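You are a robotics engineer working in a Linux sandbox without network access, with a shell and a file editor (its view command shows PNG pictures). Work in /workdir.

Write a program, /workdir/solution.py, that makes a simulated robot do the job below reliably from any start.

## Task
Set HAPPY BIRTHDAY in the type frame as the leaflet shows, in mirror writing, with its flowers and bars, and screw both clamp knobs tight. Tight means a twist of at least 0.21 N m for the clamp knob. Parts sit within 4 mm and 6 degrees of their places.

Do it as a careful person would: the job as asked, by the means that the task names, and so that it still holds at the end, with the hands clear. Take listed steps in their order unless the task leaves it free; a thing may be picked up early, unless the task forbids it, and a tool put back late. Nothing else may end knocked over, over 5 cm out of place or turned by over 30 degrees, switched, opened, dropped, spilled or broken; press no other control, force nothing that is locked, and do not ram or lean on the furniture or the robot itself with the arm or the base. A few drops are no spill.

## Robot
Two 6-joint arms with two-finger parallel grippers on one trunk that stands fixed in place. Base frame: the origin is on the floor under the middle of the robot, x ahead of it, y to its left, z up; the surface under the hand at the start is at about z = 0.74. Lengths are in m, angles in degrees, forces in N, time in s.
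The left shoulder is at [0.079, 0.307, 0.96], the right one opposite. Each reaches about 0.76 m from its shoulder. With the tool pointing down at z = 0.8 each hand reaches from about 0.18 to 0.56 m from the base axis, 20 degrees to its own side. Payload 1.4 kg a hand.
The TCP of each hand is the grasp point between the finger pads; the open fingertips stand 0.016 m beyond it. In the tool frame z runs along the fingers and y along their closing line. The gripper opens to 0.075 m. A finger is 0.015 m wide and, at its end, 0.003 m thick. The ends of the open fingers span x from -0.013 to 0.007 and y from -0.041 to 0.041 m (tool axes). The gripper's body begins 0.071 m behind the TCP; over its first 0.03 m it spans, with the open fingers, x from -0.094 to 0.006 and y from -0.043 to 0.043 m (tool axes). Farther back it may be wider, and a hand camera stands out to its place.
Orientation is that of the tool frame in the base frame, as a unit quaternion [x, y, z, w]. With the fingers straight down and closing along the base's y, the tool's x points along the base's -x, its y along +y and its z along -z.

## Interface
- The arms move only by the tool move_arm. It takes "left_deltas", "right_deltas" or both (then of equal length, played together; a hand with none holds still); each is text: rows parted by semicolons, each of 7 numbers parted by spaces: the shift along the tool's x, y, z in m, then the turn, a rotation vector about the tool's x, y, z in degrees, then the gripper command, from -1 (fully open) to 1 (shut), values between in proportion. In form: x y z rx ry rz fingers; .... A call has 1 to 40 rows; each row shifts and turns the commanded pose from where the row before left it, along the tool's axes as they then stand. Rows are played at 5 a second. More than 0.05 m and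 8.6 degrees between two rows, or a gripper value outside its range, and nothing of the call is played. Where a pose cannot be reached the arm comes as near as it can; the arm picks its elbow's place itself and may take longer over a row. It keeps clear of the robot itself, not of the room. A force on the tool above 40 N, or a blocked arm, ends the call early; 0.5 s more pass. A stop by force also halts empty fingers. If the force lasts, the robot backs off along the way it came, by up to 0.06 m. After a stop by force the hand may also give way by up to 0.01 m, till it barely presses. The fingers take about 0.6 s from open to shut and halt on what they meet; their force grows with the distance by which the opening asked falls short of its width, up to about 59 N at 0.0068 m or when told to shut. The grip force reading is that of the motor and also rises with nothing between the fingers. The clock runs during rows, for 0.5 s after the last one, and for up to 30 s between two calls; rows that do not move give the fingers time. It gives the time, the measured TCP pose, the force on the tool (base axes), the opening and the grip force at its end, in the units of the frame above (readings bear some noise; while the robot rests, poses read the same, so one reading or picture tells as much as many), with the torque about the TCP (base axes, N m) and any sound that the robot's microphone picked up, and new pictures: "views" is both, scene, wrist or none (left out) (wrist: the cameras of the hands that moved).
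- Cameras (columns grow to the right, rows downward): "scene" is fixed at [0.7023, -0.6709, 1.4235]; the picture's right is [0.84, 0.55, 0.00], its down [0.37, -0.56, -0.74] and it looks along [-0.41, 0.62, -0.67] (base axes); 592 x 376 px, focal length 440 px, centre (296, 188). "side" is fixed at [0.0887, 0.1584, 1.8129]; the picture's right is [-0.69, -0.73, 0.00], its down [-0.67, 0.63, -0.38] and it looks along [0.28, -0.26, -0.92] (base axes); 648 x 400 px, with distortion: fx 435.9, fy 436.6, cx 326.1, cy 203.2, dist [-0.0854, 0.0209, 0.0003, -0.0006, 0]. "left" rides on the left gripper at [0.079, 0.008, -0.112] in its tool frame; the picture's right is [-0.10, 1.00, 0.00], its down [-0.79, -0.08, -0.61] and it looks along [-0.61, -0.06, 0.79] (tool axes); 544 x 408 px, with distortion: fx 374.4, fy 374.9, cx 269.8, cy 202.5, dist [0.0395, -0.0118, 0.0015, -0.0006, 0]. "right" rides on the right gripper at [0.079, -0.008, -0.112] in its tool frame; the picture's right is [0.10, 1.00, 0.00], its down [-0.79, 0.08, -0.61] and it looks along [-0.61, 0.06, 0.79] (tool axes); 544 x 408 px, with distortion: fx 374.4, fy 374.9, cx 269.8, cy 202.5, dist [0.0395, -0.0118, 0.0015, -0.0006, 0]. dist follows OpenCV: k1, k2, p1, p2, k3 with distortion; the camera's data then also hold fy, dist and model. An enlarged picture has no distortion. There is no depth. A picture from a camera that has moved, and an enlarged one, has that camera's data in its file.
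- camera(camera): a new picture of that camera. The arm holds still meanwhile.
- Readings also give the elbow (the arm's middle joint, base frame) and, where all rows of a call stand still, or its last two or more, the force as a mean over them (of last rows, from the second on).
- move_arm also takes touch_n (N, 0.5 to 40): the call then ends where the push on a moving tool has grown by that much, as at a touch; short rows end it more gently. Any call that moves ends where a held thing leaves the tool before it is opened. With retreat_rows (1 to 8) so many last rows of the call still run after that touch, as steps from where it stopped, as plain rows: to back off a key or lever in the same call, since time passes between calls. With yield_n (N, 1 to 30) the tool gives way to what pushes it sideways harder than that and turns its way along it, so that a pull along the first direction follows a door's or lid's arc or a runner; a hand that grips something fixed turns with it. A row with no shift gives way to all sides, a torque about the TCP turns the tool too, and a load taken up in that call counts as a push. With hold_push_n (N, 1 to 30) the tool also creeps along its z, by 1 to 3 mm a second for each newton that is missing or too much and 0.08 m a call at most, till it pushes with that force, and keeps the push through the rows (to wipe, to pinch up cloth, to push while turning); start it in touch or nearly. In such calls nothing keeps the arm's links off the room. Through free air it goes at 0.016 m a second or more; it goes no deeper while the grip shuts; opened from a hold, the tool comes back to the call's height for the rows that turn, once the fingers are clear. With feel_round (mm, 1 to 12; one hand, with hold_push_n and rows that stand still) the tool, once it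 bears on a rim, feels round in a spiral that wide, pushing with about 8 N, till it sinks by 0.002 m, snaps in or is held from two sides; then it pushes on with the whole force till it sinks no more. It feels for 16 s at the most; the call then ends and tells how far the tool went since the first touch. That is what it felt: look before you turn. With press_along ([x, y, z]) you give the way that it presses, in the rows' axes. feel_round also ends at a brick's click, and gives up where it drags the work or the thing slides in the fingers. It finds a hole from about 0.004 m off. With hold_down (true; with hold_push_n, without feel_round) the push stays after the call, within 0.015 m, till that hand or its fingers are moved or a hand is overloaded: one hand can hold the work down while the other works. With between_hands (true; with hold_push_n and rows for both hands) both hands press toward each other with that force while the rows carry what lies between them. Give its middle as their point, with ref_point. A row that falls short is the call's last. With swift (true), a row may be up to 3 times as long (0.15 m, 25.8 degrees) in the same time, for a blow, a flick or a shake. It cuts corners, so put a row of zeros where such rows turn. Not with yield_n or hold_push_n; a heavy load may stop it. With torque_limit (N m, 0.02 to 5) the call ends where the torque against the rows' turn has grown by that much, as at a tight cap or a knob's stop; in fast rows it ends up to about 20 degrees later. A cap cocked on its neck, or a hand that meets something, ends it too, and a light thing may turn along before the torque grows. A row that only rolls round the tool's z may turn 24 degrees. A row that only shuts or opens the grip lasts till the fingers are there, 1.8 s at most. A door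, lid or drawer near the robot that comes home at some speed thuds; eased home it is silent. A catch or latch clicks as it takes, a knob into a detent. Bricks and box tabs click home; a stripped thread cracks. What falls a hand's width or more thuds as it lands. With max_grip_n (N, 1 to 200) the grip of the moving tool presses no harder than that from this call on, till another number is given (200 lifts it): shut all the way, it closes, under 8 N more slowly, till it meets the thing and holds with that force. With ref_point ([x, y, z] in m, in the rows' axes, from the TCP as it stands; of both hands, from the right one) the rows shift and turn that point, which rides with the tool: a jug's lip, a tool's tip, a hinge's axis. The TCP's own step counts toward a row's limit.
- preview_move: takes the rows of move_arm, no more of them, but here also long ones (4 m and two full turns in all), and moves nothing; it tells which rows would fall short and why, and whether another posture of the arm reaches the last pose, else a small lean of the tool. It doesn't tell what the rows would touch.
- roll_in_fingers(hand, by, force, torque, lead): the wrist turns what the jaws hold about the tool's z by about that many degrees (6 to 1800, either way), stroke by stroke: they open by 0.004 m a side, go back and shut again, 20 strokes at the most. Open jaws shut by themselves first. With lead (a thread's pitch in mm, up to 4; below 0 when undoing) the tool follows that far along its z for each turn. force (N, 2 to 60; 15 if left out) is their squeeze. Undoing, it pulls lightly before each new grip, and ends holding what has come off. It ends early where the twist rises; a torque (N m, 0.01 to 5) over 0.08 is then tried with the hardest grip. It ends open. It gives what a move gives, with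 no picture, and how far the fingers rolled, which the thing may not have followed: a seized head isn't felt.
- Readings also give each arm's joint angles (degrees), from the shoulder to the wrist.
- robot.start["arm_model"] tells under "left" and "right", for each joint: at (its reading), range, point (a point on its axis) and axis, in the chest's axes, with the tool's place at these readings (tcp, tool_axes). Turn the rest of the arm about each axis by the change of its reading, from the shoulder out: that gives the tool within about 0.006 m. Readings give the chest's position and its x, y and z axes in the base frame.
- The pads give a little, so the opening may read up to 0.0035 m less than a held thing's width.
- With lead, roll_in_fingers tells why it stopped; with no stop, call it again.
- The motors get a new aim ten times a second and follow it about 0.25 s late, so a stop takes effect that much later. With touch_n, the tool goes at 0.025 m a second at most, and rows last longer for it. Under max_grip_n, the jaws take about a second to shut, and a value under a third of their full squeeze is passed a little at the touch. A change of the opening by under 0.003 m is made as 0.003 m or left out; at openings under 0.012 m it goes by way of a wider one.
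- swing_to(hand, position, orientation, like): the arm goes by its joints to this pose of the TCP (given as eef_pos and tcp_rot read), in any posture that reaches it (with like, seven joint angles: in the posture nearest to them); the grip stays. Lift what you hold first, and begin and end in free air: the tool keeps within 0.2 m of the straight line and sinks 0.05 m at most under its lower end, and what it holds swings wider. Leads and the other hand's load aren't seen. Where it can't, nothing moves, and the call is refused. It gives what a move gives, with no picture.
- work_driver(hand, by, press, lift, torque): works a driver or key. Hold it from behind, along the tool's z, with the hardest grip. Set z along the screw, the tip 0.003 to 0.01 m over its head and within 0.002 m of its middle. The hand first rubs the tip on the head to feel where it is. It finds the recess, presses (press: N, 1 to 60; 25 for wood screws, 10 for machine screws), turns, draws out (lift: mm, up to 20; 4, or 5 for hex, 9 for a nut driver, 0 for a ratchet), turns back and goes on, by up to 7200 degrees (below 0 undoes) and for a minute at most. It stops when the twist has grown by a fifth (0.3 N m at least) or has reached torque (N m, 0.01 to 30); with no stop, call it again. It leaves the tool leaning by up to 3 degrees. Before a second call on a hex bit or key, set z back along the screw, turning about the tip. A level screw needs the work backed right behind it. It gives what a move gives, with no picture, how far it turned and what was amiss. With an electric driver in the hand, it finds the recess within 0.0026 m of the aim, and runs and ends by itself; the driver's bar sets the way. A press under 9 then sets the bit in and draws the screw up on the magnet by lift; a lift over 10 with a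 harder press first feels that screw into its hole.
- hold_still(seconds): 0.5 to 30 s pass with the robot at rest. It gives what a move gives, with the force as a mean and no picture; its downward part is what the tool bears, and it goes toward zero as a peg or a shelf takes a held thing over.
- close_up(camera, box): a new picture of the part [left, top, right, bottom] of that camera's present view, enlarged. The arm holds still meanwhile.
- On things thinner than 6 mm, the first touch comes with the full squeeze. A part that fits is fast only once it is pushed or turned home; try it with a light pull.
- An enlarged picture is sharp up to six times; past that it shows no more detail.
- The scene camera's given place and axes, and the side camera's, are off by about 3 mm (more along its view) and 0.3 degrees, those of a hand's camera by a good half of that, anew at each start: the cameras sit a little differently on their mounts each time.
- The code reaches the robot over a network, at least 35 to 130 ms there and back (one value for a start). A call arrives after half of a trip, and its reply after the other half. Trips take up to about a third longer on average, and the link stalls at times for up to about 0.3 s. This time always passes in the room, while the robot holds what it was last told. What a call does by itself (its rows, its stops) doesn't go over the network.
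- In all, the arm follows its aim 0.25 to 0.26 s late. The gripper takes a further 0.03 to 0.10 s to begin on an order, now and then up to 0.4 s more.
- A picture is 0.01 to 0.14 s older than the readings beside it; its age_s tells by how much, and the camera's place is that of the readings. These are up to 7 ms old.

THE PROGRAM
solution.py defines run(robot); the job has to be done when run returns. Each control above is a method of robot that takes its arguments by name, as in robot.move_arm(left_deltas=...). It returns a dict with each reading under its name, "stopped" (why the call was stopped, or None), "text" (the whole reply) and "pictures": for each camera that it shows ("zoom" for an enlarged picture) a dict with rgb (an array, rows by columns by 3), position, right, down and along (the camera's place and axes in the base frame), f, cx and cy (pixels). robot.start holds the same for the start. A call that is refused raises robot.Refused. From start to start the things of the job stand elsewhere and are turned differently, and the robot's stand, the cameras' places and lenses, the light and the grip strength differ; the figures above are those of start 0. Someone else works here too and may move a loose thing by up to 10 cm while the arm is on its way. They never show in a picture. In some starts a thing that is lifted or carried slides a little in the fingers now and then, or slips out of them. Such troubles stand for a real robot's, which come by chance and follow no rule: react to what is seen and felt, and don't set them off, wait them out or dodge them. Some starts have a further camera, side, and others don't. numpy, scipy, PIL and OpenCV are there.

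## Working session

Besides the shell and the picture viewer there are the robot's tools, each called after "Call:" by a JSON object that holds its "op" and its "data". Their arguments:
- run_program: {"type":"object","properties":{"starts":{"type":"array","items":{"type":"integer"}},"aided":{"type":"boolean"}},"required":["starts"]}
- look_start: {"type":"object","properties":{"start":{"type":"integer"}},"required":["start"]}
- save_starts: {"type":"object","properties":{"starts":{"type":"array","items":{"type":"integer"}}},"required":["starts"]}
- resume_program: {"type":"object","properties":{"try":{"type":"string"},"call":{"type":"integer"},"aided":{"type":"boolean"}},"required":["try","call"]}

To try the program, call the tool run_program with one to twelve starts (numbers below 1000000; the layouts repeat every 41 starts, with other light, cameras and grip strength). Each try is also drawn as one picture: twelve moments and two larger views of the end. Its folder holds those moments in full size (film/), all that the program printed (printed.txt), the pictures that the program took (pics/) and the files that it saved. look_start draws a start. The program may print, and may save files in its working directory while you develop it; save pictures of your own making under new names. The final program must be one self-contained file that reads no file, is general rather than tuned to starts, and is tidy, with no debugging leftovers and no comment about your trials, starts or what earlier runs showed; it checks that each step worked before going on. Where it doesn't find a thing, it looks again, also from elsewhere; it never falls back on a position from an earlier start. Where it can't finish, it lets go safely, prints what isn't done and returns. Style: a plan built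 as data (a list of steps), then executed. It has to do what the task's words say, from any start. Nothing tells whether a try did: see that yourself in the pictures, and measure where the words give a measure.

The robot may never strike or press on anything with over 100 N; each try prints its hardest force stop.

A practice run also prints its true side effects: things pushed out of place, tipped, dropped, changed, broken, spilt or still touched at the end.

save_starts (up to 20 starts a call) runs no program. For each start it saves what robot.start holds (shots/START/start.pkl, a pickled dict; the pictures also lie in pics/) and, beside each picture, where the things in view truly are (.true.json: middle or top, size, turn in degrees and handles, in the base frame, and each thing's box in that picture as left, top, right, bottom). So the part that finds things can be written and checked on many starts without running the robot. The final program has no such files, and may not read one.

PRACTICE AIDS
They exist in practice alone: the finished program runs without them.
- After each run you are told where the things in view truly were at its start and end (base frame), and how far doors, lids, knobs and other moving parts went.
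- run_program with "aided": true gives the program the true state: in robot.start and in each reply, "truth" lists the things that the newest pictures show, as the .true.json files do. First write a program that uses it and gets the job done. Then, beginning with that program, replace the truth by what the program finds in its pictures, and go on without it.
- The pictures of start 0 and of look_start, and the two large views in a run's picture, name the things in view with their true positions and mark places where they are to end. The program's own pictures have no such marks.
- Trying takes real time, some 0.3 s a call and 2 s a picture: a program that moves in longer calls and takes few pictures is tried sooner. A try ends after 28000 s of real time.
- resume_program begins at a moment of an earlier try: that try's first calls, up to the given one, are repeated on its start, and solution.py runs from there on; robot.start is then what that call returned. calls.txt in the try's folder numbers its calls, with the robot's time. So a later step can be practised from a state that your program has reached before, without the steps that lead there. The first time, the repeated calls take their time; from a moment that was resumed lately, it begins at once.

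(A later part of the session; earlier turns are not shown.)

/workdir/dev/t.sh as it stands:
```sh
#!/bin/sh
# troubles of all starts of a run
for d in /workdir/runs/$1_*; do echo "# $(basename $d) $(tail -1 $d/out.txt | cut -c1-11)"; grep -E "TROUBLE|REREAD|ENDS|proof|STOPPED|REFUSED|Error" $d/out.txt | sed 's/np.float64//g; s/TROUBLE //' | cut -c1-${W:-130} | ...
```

Call:
{"op": "run_program", "data": {"starts": [20,21,22,23,24,25,26,27,28,29,30]}}

```text
start 20: the program ran to its end; ended at 1511 s after 819 calls; force stops 0; side effects: none; picture: runs/044_start20/film.png
truly, at the start (base frame, m): flower type block middle [0.6, -0.239, 0.752], turned -107.0 degrees; letter h type block middle [0.442, -0.362, 0.752], turned 113.0 degrees; letter a type block middle [0.264, 0.209, 0.752], turned 62.0 degrees; letter p type block middle [0.515, -0.178, 0.752], turned 53.0 degrees; letter p type block middle [0.538, -0.134, 0.752], turned 96.0 degrees; letter y type block middle [0.578, 0.133, 0.752], turned 34.0 degrees; flower type block middle [0.22, 0.019, 0.752], turned 122.0 degrees; letter b type block middle [0.264, 0.082, 0.752], turned -164.0 degrees; letter i type block middle [0.24, -0.072, 0.752], turned 31.0 degrees; letter r type block middle [0.606, -0.039, 0.752], turned -86.0 degrees; letter t type block middle [0.225, -0.329, 0.752], turned -137.0 degrees; letter h type block middle [0.547, 0.291, 0.752], turned 79.0 degrees; letter d type block middle [0.304, -0.402, 0.752], turned 59.0 degrees; letter a type block middle [0.235, 0.282, 0.752], turned -112.0 degrees; letter y type block middle [0.282, -0.274, 0.752], turned -12.0 degrees; spacing bar middle [0.364, 0.242, 0.747], turned -88.0 degrees
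truly, at the end (base frame, m): flower type block middle [0.458, -0.068, 0.758], turned -90.0 degrees; letter h type block middle [0.458, -0.044, 0.758], turned -90.0 degrees; letter a type block middle [0.458, -0.021, 0.758], turned -90.0 degrees; letter p type block middle [0.458, 0.02, 0.758], turned -90.0 degrees; letter p type block middle [0.458, 0.001, 0.758], turned -90.0 degrees; letter y type block middle [0.458, 0.041, 0.758], turned -90.0 degrees; flower type block middle [0.458, 0.068, 0.758], turned 90.0 degrees; letter b type block middle [0.41, -0.072, 0.758], turned -90.0 degrees; letter i type block middle [0.41, -0.056, 0.758], turned 90.0 degrees; letter r type block middle [0.41, -0.039, 0.758], turned -90.0 degrees; letter t type block middle [0.41, -0.019, 0.758], turned -90.0 degrees; letter h type block middle [0.41, 0.001, 0.758], turned -90.0 degrees; letter d type block middle [0.41, 0.022, 0.758], turned -90.0 degrees; letter a type block middle [0.41, 0.045, 0.758], turned -90.0 degrees; letter y type block middle [0.41, 0.069, 0.758], turned -90.0 degrees; spacing bar middle [0.482, 0.0, 0.753], turned -90.0 degrees
The type is set and both knobs are tight.
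1614 s

start 21: the program ran to its end; ended at 1580 s after 822 calls; force stops 0; side effects: none; picture: runs/044_start21/film.png
truly, at the start (base frame, m): flower type block middle [0.324, -0.245, 0.752], turned -146.0 degrees; letter h type block middle [0.392, -0.258, 0.752], turned -126.0 degrees; letter a type block middle [0.622, 0.102, 0.752], turned 179.0 degrees; letter p type block middle [0.512, -0.167, 0.752], turned 70.0 degrees; letter p type block middle [0.402, -0.174, 0.752], turned -10.0 degrees; letter y type block middle [0.704, 0.267, 0.752], turned 37.0 degrees; flower type block middle [0.36, 0.224, 0.752], turned 109.0 degrees; letter b type block middle [0.447, 0.239, 0.752], turned 76.0 degrees; letter i type block middle [0.569, -0.169, 0.752], turned 162.0 degrees; letter r type block middle [0.333, 0.155, 0.752], turned -91.0 degrees; letter t type block middle [0.321, -0.371, 0.752], turned 47.0 degrees; letter h type block middle [0.357, 0.017, 0.752], turned -174.0 degrees; letter d type block middle [0.461, -0.207, 0.752], turned -2.0 degrees; letter a type block middle [0.349, 0.314, 0.752], turned 56.0 degrees; letter y type block middle [0.311, 0.04, 0.752], turned -20.0 degrees; spacing bar middle [0.614, -0.058, 0.747], turned -96.0 degrees
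truly, at the end (base frame, m): flower type block middle [0.508, -0.068, 0.758], turned -90.0 degrees; letter h type block middle [0.508, -0.044, 0.758], turned -90.0 degrees; letter a type block middle [0.46, 0.045, 0.758], turned -90.0 degrees; letter p type block middle [0.508, 0.02, 0.758], turned -90.0 degrees; letter p type block middle [0.508, 0.001, 0.758], turned -90.0 degrees; letter y type block middle [0.46, 0.068, 0.758], turned -90.0 degrees; flower type block middle [0.508, 0.066, 0.758], turned 90.0 degrees; letter b type block middle [0.46, -0.072, 0.758], turned -90.0 degrees; letter i type block middle [0.46, -0.056, 0.758], turned -90.0 degrees; letter r type block middle [0.46, -0.039, 0.758], turned -90.0 degrees; letter t type block middle [0.46, -0.019, 0.758], turned -90.0 degrees; letter h type block middle [0.46, 0.001, 0.758], turned -90.0 degrees; letter d type block middle [0.46, 0.022, 0.758], turned -90.0 degrees; letter a type block middle [0.508, -0.021, 0.758], turned -90.0 degrees; letter y type block middle [0.508, 0.041, 0.758], turned -90.0 degrees; spacing bar middle [0.532, 0.0, 0.753], turned -90.0 degrees
The type is set and both knobs are tight.
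1684 s

start 22: the program ran to its end; ended at 1762 s after 995 calls; force stops 0; side effects: none; picture: runs/044_start22/film.png
truly, at the start (base frame, m): flower type block middle [0.529, -0.123, 0.752], turned 7.0 degrees; letter h type block middle [0.382, -0.319, 0.752], turned -29.0 degrees; letter a type block middle [0.393, 0.235, 0.752], turned 68.0 degrees; letter p type block middle [0.684, -0.137, 0.752], turned 153.0 degrees; letter p type block middle [0.404, -0.076, 0.752], turned -23.0 degrees; letter y type block middle [0.383, 0.181, 0.752], turned -41.0 degrees; flower type block middle [0.444, 0.295, 0.752], turned 129.0 degrees; letter b type block middle [0.437, 0.121, 0.752], turned -105.0 degrees; letter i type block middle [0.615, -0.341, 0.752], turned 174.0 degrees; letter r type block middle [0.514, 0.308, 0.752], turned -34.0 degrees; letter t type block middle [0.479, -0.261, 0.752], turned 90.0 degrees; letter h type block middle [0.511, 0.21, 0.752], turned 165.0 degrees; letter d type block middle [0.552, -0.222, 0.752], turned -4.0 degrees; letter a type block middle [0.613, 0.226, 0.752], turned 35.0 degrees; letter y type block middle [0.476, -0.194, 0.752], turned 180.0 degrees; spacing bar middle [0.487, 0.437, 0.747], turned 3.0 degrees
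truly, at the end (base frame, m): flower type block middle [0.608, -0.018, 0.758], turned 90.0 degrees; letter h type block middle [0.608, 0.007, 0.758], turned 90.0 degrees; letter a type block middle [0.56, 0.095, 0.758], turned -90.0 degrees; letter p type block middle [0.608, 0.071, 0.758], turned -90.0 degrees; letter p type block middle [0.608, 0.052, 0.758], turned -90.0 degrees; letter y type block middle [0.608, 0.092, 0.758], turned -90.0 degrees; flower type block middle [0.608, 0.117, 0.758], turned 90.0 degrees; letter b type block middle [0.56, -0.022, 0.758], turned -90.0 degrees; letter i type block middle [0.56, -0.006, 0.758], turned -90.0 degrees; letter r type block middle [0.56, 0.011, 0.758], turned -90.0 degrees; letter t type block middle [0.56, 0.031, 0.758], turned -90.0 degrees; letter h type block middle [0.56, 0.051, 0.758], turned 90.0 degrees; letter d type block middle [0.56, 0.072, 0.758], turned -90.0 degrees; letter a type block middle [0.608, 0.03, 0.758], turned -90.0 degrees; letter y type block middle [0.56, 0.118, 0.758], turned -90.0 degrees; spacing bar middle [0.632, 0.05, 0.753], turned -90.0 degrees
The type is set and both knobs are tight.
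1817 s

start 23: the program ran to its end; ended at 1789 s after 908 calls; force stops 0; side effects: none; picture: runs/044_start23/film.png
truly, at the start (base frame, m): flower type block middle [0.334, -0.361, 0.752], turned -164.0 degrees; letter h type block middle [0.47, -0.372, 0.752], turned -95.0 degrees; letter a type block middle [0.264, 0.101, 0.752], turned 32.0 degrees; letter p type block middle [0.464, -0.212, 0.752], turned 158.0 degrees; letter p type block middle [0.448, -0.419, 0.752], turned -9.0 degrees; letter y type block middle [0.382, 0.253, 0.752], turned -107.0 degrees; flower type block middle [0.483, 0.077, 0.752], turned -83.0 degrees; letter b type block middle [0.379, 0.1, 0.752], turned 53.0 degrees; letter i type block middle [0.337, -0.147, 0.752], turned 108.0 degrees; letter r type block middle [0.326, 0.06, 0.752], turned -134.0 degrees; letter t type block middle [0.28, -0.388, 0.752], turned 123.0 degrees; letter h type block middle [0.577, 0.33, 0.752], turned -90.0 degrees; letter d type block middle [0.488, -0.277, 0.752], turned -13.0 degrees; letter a type block middle [0.295, 0.0, 0.752], turned 138.0 degrees; letter y type block middle [0.28, -0.119, 0.752], turned -90.0 degrees; spacing bar middle [0.455, 0.181, 0.747], turned 3.0 degrees
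truly, at the end (base frame, m): flower type block middle [0.508, -0.118, 0.758], turned -90.0 degrees; letter h type block middle [0.508, -0.094, 0.758], turned 90.0 degrees; letter a type block middle [0.46, -0.005, 0.758], turned -90.0 degrees; letter p type block middle [0.508, -0.049, 0.758], turned -90.0 degrees; letter p type block middle [0.508, -0.03, 0.758], turned -90.0 degrees; letter y type block middle [0.46, 0.019, 0.758], turned -90.0 degrees; flower type block middle [0.508, 0.016, 0.758], turned -90.0 degrees; letter b type block middle [0.46, -0.122, 0.758], turned -90.0 degrees; letter i type block middle [0.46, -0.106, 0.758], turned 90.0 degrees; letter r type block middle [0.46, -0.089, 0.758], turned -90.0 degrees; letter t type block middle [0.46, -0.069, 0.758], turned -90.0 degrees; letter h type block middle [0.46, -0.049, 0.758], turned 90.0 degrees; letter d type block middle [0.46, -0.028, 0.758], turned -90.0 degrees; letter a type block middle [0.508, -0.071, 0.758], turned -90.0 degrees; letter y type block middle [0.508, -0.009, 0.758], turned -90.0 degrees; spacing bar middle [0.532, -0.051, 0.753], turned -90.0 degrees
The type is set and both knobs are tight.
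1834 s

start 24: the program ran to its end; ended at 1831 s after 1005 calls; force stops 0; side effects: none; picture: runs/044_start24/film.png
truly, at the start (base frame, m): flower type block middle [0.388, 0.088, 0.752], turned -95.0 degrees; letter h type block middle [0.62, -0.062, 0.752], turned 101.0 degrees; letter a type block middle [0.678, 0.201, 0.752], turned 92.0 degrees; letter p type block middle [0.68, 0.065, 0.752], turned -126.0 degrees; letter p type block middle [0.475, -0.209, 0.752], turned -31.0 degrees; letter y type block middle [0.36, 0.291, 0.752], turned 16.0 degrees; flower type block middle [0.333, 0.441, 0.752], turned -126.0 degrees; letter b type block middle [0.621, 0.062, 0.752], turned 174.0 degrees; letter i type block middle [0.355, -0.27, 0.752], turned 22.0 degrees; letter r type block middle [0.653, 0.139, 0.752], turned -92.0 degrees; letter t type block middle [0.337, 0.076, 0.752], turned 12.0 degrees; letter h type block middle [0.462, 0.255, 0.752], turned 133.0 degrees; letter d type block middle [0.462, -0.076, 0.752], turned -147.0 degrees; letter a type block middle [0.468, 0.329, 0.752], turned 172.0 degrees; letter y type block middle [0.336, -0.07, 0.752], turned -127.0 degrees; spacing bar middle [0.553, 0.346, 0.747], turned 90.0 degrees
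truly, at the end (base frame, m): flower type block middle [0.558, 0.166, 0.758], turned -90.0 degrees; letter h type block middle [0.51, 0.101, 0.758], turned -90.0 degrees; letter a type block middle [0.51, 0.145, 0.758], turned -90.0 degrees; letter p type block middle [0.558, 0.12, 0.758], turned -90.0 degrees; letter p type block middle [0.558, 0.101, 0.758], turned -90.0 degrees; letter y type block middle [0.51, 0.168, 0.758], turned -90.0 degrees; flower type block middle [0.558, 0.032, 0.758], turned 90.0 degrees; letter b type block middle [0.51, 0.028, 0.758], turned -90.0 degrees; letter i type block middle [0.51, 0.044, 0.758], turned 90.0 degrees; letter r type block middle [0.51, 0.061, 0.758], turned -90.0 degrees; letter t type block middle [0.51, 0.081, 0.758], turned -90.0 degrees; letter h type block middle [0.558, 0.056, 0.758], turned 90.0 degrees; letter d type block middle [0.51, 0.122, 0.758], turned -90.0 degrees; letter a type block middle [0.558, 0.079, 0.758], turned -90.0 degrees; letter y type block middle [0.558, 0.141, 0.758], turned -90.0 degrees; spacing bar middle [0.534, 0.1, 0.753], turned 90.0 degrees
Stopped: the I is not in its place. Not done: check the forme; take the hands clear.
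1886 s

start 25: the program ran to its end; ended at 1411 s after 753 calls; force stops 0; side effects: none; picture: runs/044_start25/film.png
truly, at the start (base frame, m): flower type block middle [0.367, -0.247, 0.752], turned 41.0 degrees; letter h type block middle [0.573, -0.216, 0.752], turned -42.0 degrees; letter a type block middle [0.315, 0.113, 0.752], turned -16.0 degrees; letter p type block middle [0.334, -0.453, 0.752], turned -122.0 degrees; letter p type block middle [0.471, -0.2, 0.752], turned -145.0 degrees; letter y type block middle [0.602, 0.123, 0.752], turned 45.0 degrees; flower type block middle [0.256, 0.061, 0.752], turned -21.0 degrees; letter b type block middle [0.244, 0.006, 0.752], turned 57.0 degrees; letter i type block middle [0.415, -0.323, 0.752], turned -135.0 degrees; letter r type block middle [0.288, 0.165, 0.752], turned -69.0 degrees; letter t type block middle [0.232, -0.315, 0.752], turned -176.0 degrees; letter h type block middle [0.216, 0.223, 0.752], turned -179.0 degrees; letter d type block middle [0.303, -0.276, 0.752], turned -77.0 degrees; letter a type block middle [0.563, 0.017, 0.752], turned -178.0 degrees; letter y type block middle [0.269, -0.131, 0.752], turned 90.0 degrees; spacing bar middle [0.274, 0.297, 0.747], turned 95.0 degrees
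truly, at the end (base frame, m): flower type block middle [0.458, -0.118, 0.758], turned 90.0 degrees; letter h type block middle [0.458, -0.094, 0.758], turned 90.0 degrees; letter a type block middle [0.458, -0.071, 0.758], turned -90.0 degrees; letter p type block middle [0.458, -0.03, 0.758], turned -90.0 degrees; letter p type block middle [0.458, -0.049, 0.758], turned -90.0 degrees; letter y type block middle [0.41, 0.019, 0.758], turned -90.0 degrees; flower type block middle [0.458, 0.018, 0.758], turned -90.0 degrees; letter b type block middle [0.41, -0.122, 0.758], turned -90.0 degrees; letter i type block middle [0.41, -0.106, 0.758], turned -90.0 degrees; letter r type block middle [0.41, -0.089, 0.758], turned -90.0 degrees; letter t type block middle [0.41, -0.069, 0.758], turned -90.0 degrees; letter h type block middle [0.41, -0.049, 0.758], turned 90.0 degrees; letter d type block middle [0.41, -0.028, 0.758], turned -90.0 degrees; letter a type block middle [0.41, -0.005, 0.758], turned -90.0 degrees; letter y type block middle [0.458, -0.009, 0.758], turned -90.0 degrees; spacing bar middle [0.434, -0.05, 0.753], turned 90.0 degrees
The type is set and both knobs are tight.
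1538 s

start 26: the program ran to its end; ended at 1733 s after 954 calls; force stops 0; side effects: none; picture: runs/044_start26/film.png
truly, at the start (base frame, m): flower type block middle [0.372, -0.116, 0.752], turned -19.0 degrees; letter h type block middle [0.724, -0.208, 0.752], turned -60.0 degrees; letter a type block middle [0.463, 0.358, 0.752], turned 118.0 degrees; letter p type block middle [0.708, -0.083, 0.752], turned 177.0 degrees; letter p type block middle [0.37, 0.188, 0.752], turned 1.0 degrees; letter y type block middle [0.471, 0.417, 0.752], turned -111.0 degrees; flower type block middle [0.602, 0.343, 0.752], turned -113.0 degrees; letter b type block middle [0.528, 0.336, 0.752], turned -148.0 degrees; letter i type block middle [0.399, 0.118, 0.752], turned -39.0 degrees; letter r type block middle [0.498, 0.256, 0.752], turned 129.0 degrees; letter t type block middle [0.649, -0.096, 0.752], turned 133.0 degrees; letter h type block middle [0.435, 0.304, 0.752], turned 86.0 degrees; letter d type block middle [0.546, -0.278, 0.752], turned 23.0 degrees; letter a type block middle [0.387, 0.373, 0.752], turned 25.0 degrees; letter y type block middle [0.383, -0.18, 0.752], turned -108.0 degrees; spacing bar middle [0.697, 0.28, 0.747], turned -93.0 degrees
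truly, at the end (base frame, m): flower type block middle [0.608, 0.032, 0.758], turned -90.0 degrees; letter h type block middle [0.56, 0.101, 0.758], turned -90.0 degrees; letter a type block middle [0.56, 0.145, 0.758], turned -90.0 degrees; letter p type block middle [0.608, 0.12, 0.758], turned -90.0 degrees; letter p type block middle [0.608, 0.101, 0.758], turned -90.0 degrees; letter y type block middle [0.608, 0.141, 0.758], turned -90.0 degrees; flower type block middle [0.608, 0.167, 0.758], turned 90.0 degrees; letter b type block middle [0.56, 0.028, 0.758], turned -90.0 degrees; letter i type block middle [0.56, 0.044, 0.758], turned -90.0 degrees; letter r type block middle [0.56, 0.061, 0.758], turned -90.0 degrees; letter t type block middle [0.56, 0.081, 0.758], turned -90.0 degrees; letter h type block middle [0.608, 0.057, 0.758], turned -90.0 degrees; letter d type block middle [0.56, 0.122, 0.758], turned -90.0 degrees; letter a type block middle [0.608, 0.08, 0.758], turned -90.0 degrees; letter y type block middle [0.56, 0.169, 0.758], turned -90.0 degrees; spacing bar middle [0.584, 0.1, 0.753], turned -90.0 degrees
The type is set and both knobs are tight.
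1802 s

start 27: the program ran to its end; ended at 1736 s after 914 calls; force stops 0; side effects: none; picture: runs/044_start27/film.png
truly, at the start (base frame, m): flower type block middle [0.327, -0.231, 0.752], turned 13.0 degrees; letter h type block middle [0.239, -0.03, 0.752], turned 48.0 degrees; letter a type block middle [0.31, 0.273, 0.752], turned -159.0 degrees; letter p type block middle [0.454, -0.104, 0.752], turned -33.0 degrees; letter p type block middle [0.308, 0.073, 0.752], turned -45.0 degrees; letter y type block middle [0.321, 0.196, 0.752], turned -174.0 degrees; flower type block middle [0.368, 0.445, 0.752], turned 179.0 degrees; letter b type block middle [0.351, 0.363, 0.752], turned 170.0 degrees; letter i type block middle [0.561, -0.085, 0.752], turned 109.0 degrees; letter r type block middle [0.241, 0.075, 0.752], turned 176.0 degrees; letter t type block middle [0.264, 0.022, 0.752], turned -152.0 degrees; letter h type block middle [0.386, 0.295, 0.752], turned 79.0 degrees; letter d type block middle [0.461, -0.162, 0.752], turned 163.0 degrees; letter a type block middle [0.226, 0.319, 0.752], turned 128.0 degrees; letter y type block middle [0.217, -0.197, 0.752], turned -179.0 degrees; spacing bar middle [0.469, 0.296, 0.747], turned -87.0 degrees
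truly, at the end (base frame, m): flower type block middle [0.458, 0.117, 0.758], turned 90.0 degrees; letter h type block middle [0.41, 0.051, 0.758], turned 90.0 degrees; letter a type block middle [0.458, 0.029, 0.758], turned -90.0 degrees; letter p type block middle [0.458, 0.051, 0.758], turned -90.0 degrees; letter p type block middle [0.458, 0.07, 0.758], turned -90.0 degrees; letter y type block middle [0.458, 0.091, 0.758], turned -90.0 degrees; flower type block middle [0.458, -0.018, 0.758], turned 90.0 degrees; letter b type block middle [0.41, -0.022, 0.758], turned -90.0 degrees; letter i type block middle [0.41, -0.006, 0.758], turned -90.0 degrees; letter r type block middle [0.41, 0.011, 0.758], turned -90.0 degrees; letter t type block middle [0.41, 0.031, 0.758], turned -90.0 degrees; letter h type block middle [0.458, 0.006, 0.758], turned -90.0 degrees; letter d type block middle [0.41, 0.072, 0.758], turned -90.0 degrees; letter a type block middle [0.41, 0.095, 0.758], turned -90.0 degrees; letter y type block middle [0.41, 0.118, 0.758], turned -90.0 degrees; spacing bar middle [0.482, 0.05, 0.753], turned -90.0 degrees
The type is set and both knobs are tight.
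1837 s

start 28: the program ran to its end; ended at 1730 s after 878 calls; force stops 0; side effects: none; picture: runs/044_start28/film.png
truly, at the start (base frame, m): flower type block middle [0.532, -0.097, 0.752], turned -17.0 degrees; letter h type block middle [0.368, -0.056, 0.752], turned -180.0 degrees; letter a type block middle [0.568, 0.238, 0.752], turned 144.0 degrees; letter p type block middle [0.405, 0.074, 0.752], turned 39.0 degrees; letter p type block middle [0.312, 0.134, 0.752], turned 177.0 degrees; letter y type block middle [0.463, 0.284, 0.752], turned 148.0 degrees; flower type block middle [0.55, 0.473, 0.752], turned -77.0 degrees; letter b type block middle [0.395, 0.026, 0.752], turned 71.0 degrees; letter i type block middle [0.504, -0.307, 0.752], turned -69.0 degrees; letter r type block middle [0.392, 0.148, 0.752], turned -68.0 degrees; letter t type block middle [0.327, 0.07, 0.752], turned -87.0 degrees; letter h type block middle [0.371, 0.21, 0.752], turned -158.0 degrees; letter d type block middle [0.681, -0.262, 0.752], turned 125.0 degrees; letter a type block middle [0.392, 0.354, 0.752], turned 71.0 degrees; letter y type block middle [0.391, -0.242, 0.752], turned 75.0 degrees; spacing bar middle [0.323, 0.395, 0.747], turned 92.0 degrees
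truly, at the end (base frame, m): flower type block middle [0.558, -0.018, 0.758], turned 90.0 degrees; letter h type block middle [0.51, 0.051, 0.758], turned 90.0 degrees; letter a type block middle [0.51, 0.095, 0.758], turned -90.0 degrees; letter p type block middle [0.558, 0.051, 0.758], turned -90.0 degrees; letter p type block middle [0.558, 0.07, 0.758], turned -90.0 degrees; letter y type block middle [0.558, 0.091, 0.758], turned -90.0 degrees; flower type block middle [0.558, 0.116, 0.758], turned 90.0 degrees; letter b type block middle [0.51, -0.022, 0.758], turned -90.0 degrees; letter i type block middle [0.51, -0.006, 0.758], turned 90.0 degrees; letter r type block middle [0.51, 0.011, 0.758], turned -90.0 degrees; letter t type block middle [0.51, 0.031, 0.758], turned -90.0 degrees; letter h type block middle [0.558, 0.006, 0.758], turned 90.0 degrees; letter d type block middle [0.51, 0.072, 0.758], turned -90.0 degrees; letter a type block middle [0.558, 0.029, 0.758], turned -90.0 degrees; letter y type block middle [0.51, 0.118, 0.758], turned -90.0 degrees; spacing bar middle [0.534, 0.05, 0.753], turned -90.0 degrees
The type is set and both knobs are tight.
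1801 s

start 29: the program ran to its end; ended at 1513 s after 847 calls; force stops 0; side effects: none; picture: runs/044_start29/film.png
truly, at the start (base frame, m): flower type block middle [0.361, -0.049, 0.752], turned -22.0 degrees; letter h type block middle [0.548, -0.311, 0.752], turned -42.0 degrees; letter a type block middle [0.411, 0.203, 0.752], turned -173.0 degrees; letter p type block middle [0.351, 0.259, 0.752], turned 178.0 degrees; letter p type block middle [0.457, -0.204, 0.752], turned -30.0 degrees; letter y type block middle [0.676, 0.304, 0.752], turned 39.0 degrees; flower type block middle [0.449, 0.34, 0.752], turned -74.0 degrees; letter b type block middle [0.434, 0.404, 0.752], turned 19.0 degrees; letter i type block middle [0.386, 0.112, 0.752], turned 127.0 degrees; letter r type block middle [0.407, 0.26, 0.752], turned 167.0 degrees; letter t type block middle [0.604, -0.354, 0.752], turned 22.0 degrees; letter h type block middle [0.483, 0.268, 0.752], turned 100.0 degrees; letter d type block middle [0.358, -0.175, 0.752], turned 98.0 degrees; letter a type block middle [0.578, 0.244, 0.752], turned 107.0 degrees; letter y type block middle [0.555, -0.207, 0.752], turned -93.0 degrees; spacing bar middle [0.598, 0.433, 0.747], turned 113.0 degrees
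truly, at the end (base frame, m): flower type block middle [0.558, 0.116, 0.758], turned -90.0 degrees; letter h type block middle [0.51, 0.051, 0.758], turned 90.0 degrees; letter a type block middle [0.51, 0.095, 0.758], turned -90.0 degrees; letter p type block middle [0.558, 0.051, 0.758], turned -90.0 degrees; letter p type block middle [0.558, 0.07, 0.758], turned -90.0 degrees; letter y type block middle [0.558, 0.091, 0.758], turned -90.0 degrees; flower type block middle [0.558, -0.018, 0.758], turned -90.0 degrees; letter b type block middle [0.51, -0.022, 0.758], turned -90.0 degrees; letter i type block middle [0.51, -0.006, 0.758], turned 90.0 degrees; letter r type block middle [0.51, 0.011, 0.758], turned -90.0 degrees; letter t type block middle [0.51, 0.031, 0.758], turned -90.0 degrees; letter h type block middle [0.558, 0.006, 0.758], turned 90.0 degrees; letter d type block middle [0.51, 0.072, 0.758], turned -90.0 degrees; letter a type block middle [0.558, 0.029, 0.758], turned -90.0 degrees; letter y type block middle [0.51, 0.122, 0.764], turned -90.0 degrees; spacing bar middle [0.582, 0.05, 0.753], turned 90.0 degrees
The type is set and both knobs are tight.
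1606 s

start 30: the program ran to its end; ended at 1933 s after 1063 calls; force stops 0; side effects: none; picture: runs/044_start30/film.png
truly, at the start (base frame, m): flower type block middle [0.478, -0.306, 0.752], turned 161.0 degrees; letter h type block middle [0.341, 0.088, 0.752], turned 119.0 degrees; letter a type block middle [0.412, 0.262, 0.752], turned 136.0 degrees; letter p type block middle [0.351, -0.023, 0.752], turned 158.0 degrees; letter p type block middle [0.363, -0.292, 0.752], turned 177.0 degrees; letter y type block middle [0.352, 0.161, 0.752], turned 29.0 degrees; flower type block middle [0.508, 0.529, 0.752], turned 112.0 degrees; letter b type block middle [0.359, 0.221, 0.752], turned -67.0 degrees; letter i type block middle [0.625, -0.048, 0.752], turned -33.0 degrees; letter r type block middle [0.671, 0.094, 0.752], turned -31.0 degrees; letter t type block middle [0.525, -0.16, 0.752], turned 15.0 degrees; letter h type block middle [0.389, 0.394, 0.752], turned 167.0 degrees; letter d type block middle [0.469, -0.071, 0.752], turned 172.0 degrees; letter a type block middle [0.686, 0.275, 0.752], turned 86.0 degrees; letter y type block middle [0.582, -0.093, 0.752], turned -172.0 degrees; spacing bar middle [0.567, 0.313, 0.747], turned -91.0 degrees
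truly, at the end (base frame, m): flower type block middle [0.558, 0.166, 0.758], turned -90.0 degrees; letter h type block middle [0.558, 0.056, 0.758], turned 90.0 degrees; letter a type block middle [0.558, 0.08, 0.758], turned -90.0 degrees; letter p type block middle [0.558, 0.101, 0.758], turned -90.0 degrees; letter p type block middle [0.558, 0.12, 0.758], turned -90.0 degrees; letter y type block middle [0.558, 0.141, 0.758], turned -90.0 degrees; flower type block middle [0.558, 0.032, 0.758], turned -90.0 degrees; letter b type block middle [0.51, 0.028, 0.758], turned -90.0 degrees; letter i type block middle [0.51, 0.044, 0.758], turned -90.0 degrees; letter r type block middle [0.51, 0.061, 0.758], turned -90.0 degrees; letter t type block middle [0.51, 0.081, 0.758], turned -90.0 degrees; letter h type block middle [0.51, 0.101, 0.758], turned 90.0 degrees; letter d type block middle [0.51, 0.122, 0.758], turned -90.0 degrees; letter a type block middle [0.51, 0.145, 0.758], turned -90.0 degrees; letter y type block middle [0.51, 0.169, 0.758], turned -90.0 degrees; spacing bar middle [0.534, 0.1, 0.753], turned 90.0 degrees
The type is set and both knobs are tight.
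1981 s
```

```bash
cd /workdir; N=14 W=150 sh dev/t.sh 044; awk '/== set Y of BIRTH/{f=1} /== start knob 1/{f=0} f' runs/044_start29/out.txt | sed 's/np.float64//g; s/  */ /g' | cut -c1-150
```

```text
# 044_start20  816  1502 
 307   548 set B of BIRTHDAY the B is not where it was 
 816  1502 proof [('*', (0.6), (2.4), (-0.1))] []
# 044_start21  819  1572 
  58   148 fetch the parts behind the frame the fingers did not close on the Y 
 819  1572 proof [] []
# 044_start22  992  1755 
   0     0 REREAD H N 1 -0.11903942 [ 0.433 -0.128]
 202   383 set A of *HAPPY* the A is not where it was 
 992  1755 proof [('*', (-0.2), (1.8), (0.0))] []
# 044_start23  905  1780 
 347   678 set B of BIRTHDAY the fingers did not close on the B 
   0     0 REREAD B S 1 -0.03772819 [ 0.327 -0.052]
 905  1780 proof [] []
# 044_start24 1000  1820 
 216   379 set P of *HAPPY* the P does not get to its place 
 448   715 set R of BIRTHDAY the R is not where it was 
 936  1658 proof [('I', (1.3), (7.6), (0.3)), ('R', (-0.6), (-10.5), (-0.0)), ('clamp', (-2.1), (-0.1), (0.5))] ['I']
 936  1658 check the forme the I is not in its place 
 947  1685 proof [('I', (1.3), (7.6), (0.4)), ('R', (-0.5), (-10.5), (0.2)), ('clamp', (-1.9), (-0.2), (0.5))] ['I']
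 947  1685 check the forme the I is not in its place 
 957  1705 proof [('I', (1.3), (7.6), (0.4)), ('R', (-0.2), (-10.3), (0.5)), ('clamp', (-1.8), (-0.2), (0.5))] ['I']
 957  1705 check the forme the I is not in its place 
 969  1739 proof [('I', (1.3), (7.6), (0.4)), ('R', (-0.4), (-10.3), (0.4)), ('clamp', (-1.8), (-0.1), (0.6))] ['I']
 969  1739 check the forme the I is not in its place 
 979  1768 proof [('I', (1.3), (7.6), (0.4)), ('R', (-0.2), (-10.6), (0.2)), ('clamp', (-1.9), (-0.1), (0.6))] ['I']
 979  1768 check the forme the I is not in its place 
 989  1790 proof [('I', (1.3), (7.6), (0.4)), ('R', (-0.2), (-10.6), (0.2)), ('clamp', (-1.7), (-0.1), (0.6))] ['I', 'R']
 989  1790 check the forme the I is not in its place 
# 044_start25  750  1402 
 292   515 set I of BIRTHDAY the I is not where it was 
 470   801 STOPPED move_arm stopped in row 8 (right hand): the held thing left the tool; the commanded pose is now the measured one
 470   801 lay the clamp bar the clamp slipped from the fingers 
 738  1388 proof [('I', (8.2), (0.4), (-0.3)), ('*', (-0.4), (2.1), (0.1))] []
 738  1388 check the forme the I is not in its place 
 742  1393 proof [('I', (5.4), (0.1), (-0.1)), ('*', (-0.0), (2.2), (-0.0))] []
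 742  1393 check the forme the I is not in its place 
 746  1398 proof [('I', (4.8), (0.4), (-0.1)), ('*', (-0.4), (2.2), (0.0))] []
 746  1398 check the forme the I is not in its place 
 750  1402 proof [('I', (3.4), (-0.1), (0.3)), ('*', (-0.5), (2.0), (0.1))] []
# 044_start26  951  1726 
  62   145 fetch the parts behind the frame the fingers did not close on the H 
 951  1726 proof [('clamp', (-1.5), (-0.7), (-0.1)), ('Y', (-0.4), (1.6), (-0.0)), ('*', (-0.1), (1.6), (-0.2))] []
# 044_start27  911  1728 
 115   233 set A of *HAPPY* the A is not where it was 
 561   955 STOPPED move_arm stopped in row 22 (right hand): the held thing left the tool; the commanded pose is now the measured one
 561   955 start knob 1 on its stud the knob slipped from the fingers 
 745  1374 STOPPED move_arm stopped in row 15 (right hand): the held thing left the tool; the commanded pose is now the measured one
 745  1374 start knob 2 on its stud the knob slipped from the fingers 
 911  1728 proof [('bar', (1.3), (1.9), (-1.0))] []
# 044_start28  875  1722 
  74   201 lay spacing bar 1 the bar is not where it was 
 496   894 STOPPED move_arm stopped in row 5 (right hand): the held thing left the tool; the commanded pose is now the measured one
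 496   894 set Y of BIRTHDAY the Y slipped from the fingers 
   0     0 ENDS clamp [-0.002 -0.     0.   ] 0.44 0.574468085106383 0.7692307692307692 0.25 22 27
 739  1400 STOPPED move_arm stopped in row 6 (left hand): the held thing left the tool; the commanded pose is now the measured one
 739  1400 start knob 2 on its stud the knob slipped from the fingers 
 875  1722 proof [] []
# 044_start29  844  1505 
   0     0 ENDS bar [-0.038 -0.001 -0.001] 0.53 1.0 1.0 0.0 53 70
   0     0 ENDS bar [-0.011 -0.001 -0.   ] 0.5555555555555556 0.9130434782608695 0.875 0.0 30 42
 844  1505 proof [('Y', (-0.0), (-2.1), (-0.5)), ('clamp', (-1.7), (-0.8), (0.3))] []
# 044_start30 1060  1926 
 388   684 close up the first row the type does not close up 
 435   761 close up the first row the type does not close up 
 482   842 close up the first row the type does not close up 
 582   981 set R of BIRTHDAY the R does not get to its place 
1060  1926 proof [('clamp', (-1.4), (-0.7), (0.4))] []
 528 850 == set Y of BIRTHDAY
 528 850 move Y right cost 7.0 direct [ 0.562 -0.197] [ 9.519 -0. 23.799] [-0.643 0. -0.766] 0.0479
 535 864 pick miss True [ 1.8 -1.4 0.4 -0.1 0.2 -0.1]
 537 866 pick set [ 1.4 -0.6 -0.2 0.7 0. 0.1]
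 538 868 width 0.0292 0.0299 57.0
 540 870 grasp [(array([ 0.1, 0.4, -0.1, -0. , 0.2, 0. ]), 0.59), (array([ 2.1, 0.4, 0.9, -0.1, 11.8, 0.2]), 0.83)]
 542 874 grasp [(array([-0.1, 0. , 0.1, -0. , 0.1, 0. ]), 0.83), (array([-0.8, 0.1, 1.3, -0.1, -0.2, 0.2]), 0.83)]
 544 876 grasp [(array([-0.1, 0. , 0.1, 0. , 0.2, 0. ]), 0.78), (array([-0.9, 0.1, 1.6, -0. , -0.1, 0.1]), 0.79)]
 544 876 put miss [ 1.3 -1.5 1.5 -0.3 -0. -0.1]
 544 876 put set [ 1.3 -1.5 1.5 -0.3 -0. -0.1]
 546 878 grasp [(array([-0.1, 0.2, 0. , 0. , 0.2, -0. ]), 0.65), (array([-0.7, 0.2, 1.1, 0. , 0.2, 0. ]), 0.65)]
 546 878 put miss [ 0.5 -0.3 2.3 0.2 -0.1 -0. ]
 549 882 put set [ 0.2 -1.3 0.9 -0.4 -0.2 -0.1]
 550 885 put down [ 0.5 6.1 7.2 0.7 -0.9 0.2]
 555 891 lies False [-0. 0. 0. -0. -0. 0.]
 559 898 inspected 0.016760804177570927 [ 1. 1.1 0. -0. -0. -1.2]
 562 910 inspected 0.0025678486655904085 [ 1.7 0.3 0.1 -0. -0. -1.2]
 562 910 == close up the second row
 562 910 short [(0.2), (0.1), (0.1), (0.2), (0.1), (-0.0), (0.2), (-1.4)]
 562 910 == lay the clamp bar
 562 910 move clamp right cost 4.9 direct [ 0.574 -0.088] [ 0. 9.519 32.699] [-0. -0.643 -0.766] 0.0417
 569 924 pick miss True [-1. -0.9 0.8 0.1 -0.3 -0.2]
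 569 924 pick set [-1. -0.9 0.8 0.1 -0.3 -0.2]
 570 925 width 0.0232 0.0237 56.7
 574 929 grasp [(array([ 0.1, 0.7, 0.1, -0.3, -0.2, 0.2]), 0.86), (array([ 0.1, 0.6, 0.1, -0.5, -0.2, 0.1]), 0.86)]
 576 933 grasp [(array([ 0.1, 0.7, 0.1, -0.4, 0.5, 0.3]), 0.9), (array([-0.4, 0.7, 0.6, -0.3, -1.7, 0.1]), 0.8)]
 578 935 grasp [(array([ 0.1, 0.7, 0.1, -0.3, 0.6, 0.3]), 0.9), (array([ 0.1, 0.7, 0.2, -0.4, 0.6, 0.3]), 0.91)]
 578 935 put miss [ 1.1 -0.8 -0.1 -0.2 0.4 -0.1]
 578 935 put set [ 1.1 -0.8 -0.1 -0.2 0.4 -0.1]
 580 938 grasp [(array([ 0. , 0.7, 0.3, -0.3, -0.5, 0.2]), 0.75), (array([-0.5, 0.6, 1.1, -0.6, -2.3, 0.1]), 0.89)]
 580 938 put miss [ 2.8 -0.6 1. 0.2 -2.7 0.1]
 583 941 put set [ 0.3 -0.1 -0.8 0.4 -2.1 0.4]
 584 946 put down [-1. 3.9 2.8 0.9 -0. 0.4]
 587 949 lies False [-0.6 -0.4 -0. -0. 0. -0.1]
 589 952 inspected -0.00036265171264716466 [-1.3 -0.3 0. -0. 0. 0.1]
```

View /workdir/runs/044_start29/film.png

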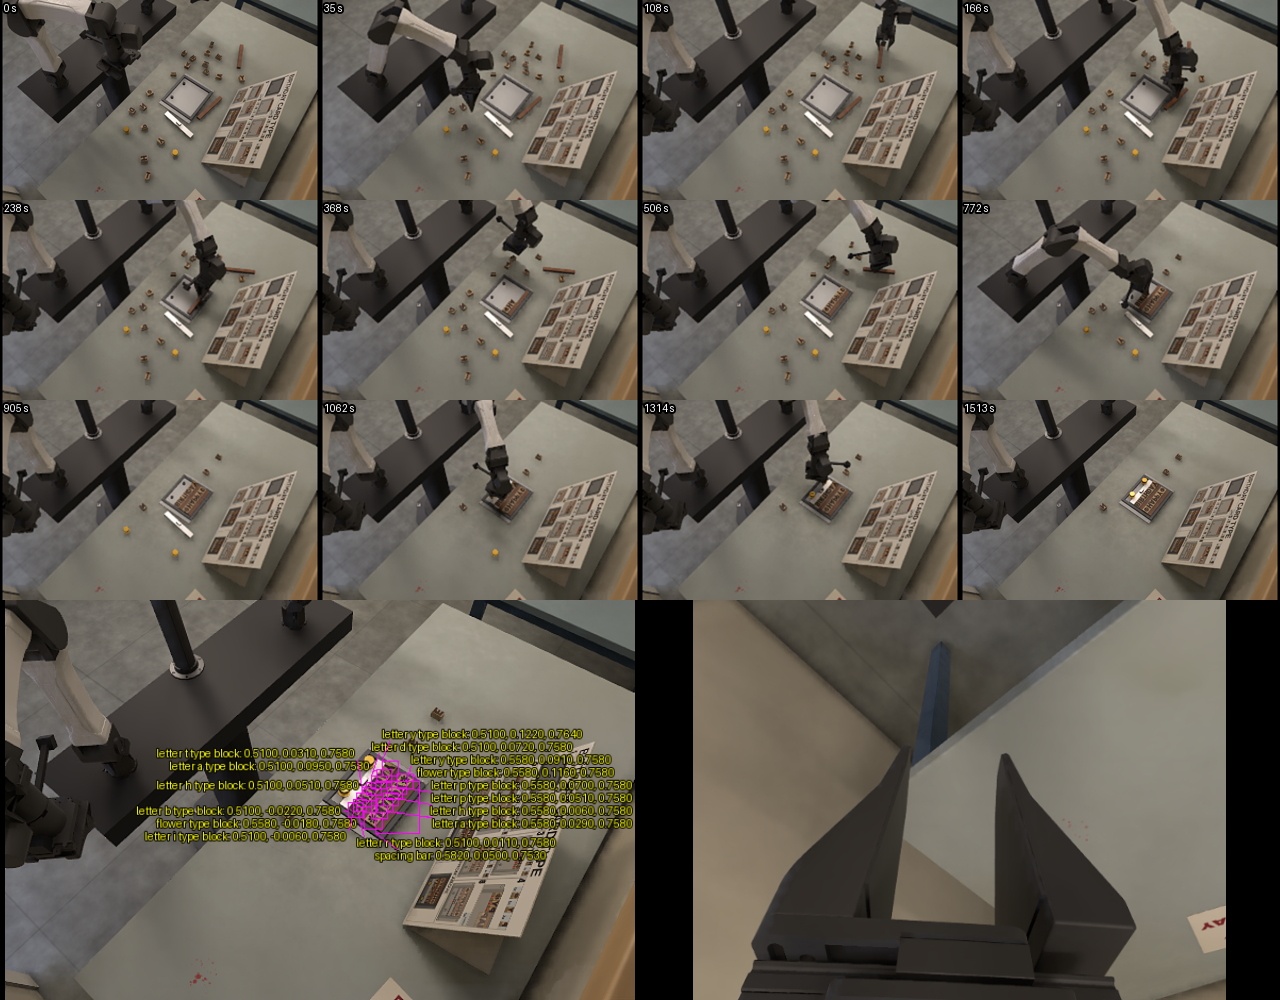

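```bash
cd /workdir; ls; wc -l src/*.py; ls runs | tail -15
```

```text
dev
pics
runs
shots
solution.py
src
start0
tmp
   184 src/a_geo.py
   207 src/b_shapes.py
   463 src/c_vision.py
   432 src/d_world.py
   274 src/e_arm.py
   440 src/f_plan.py
   644 src/g_job.py
  2644 total
041_start52
041_start54
042_start51
043_start47
044_start20
044_start21
044_start22
044_start23
044_start24
044_start25
044_start26
044_start27
044_start28
044_start29
044_start30
```

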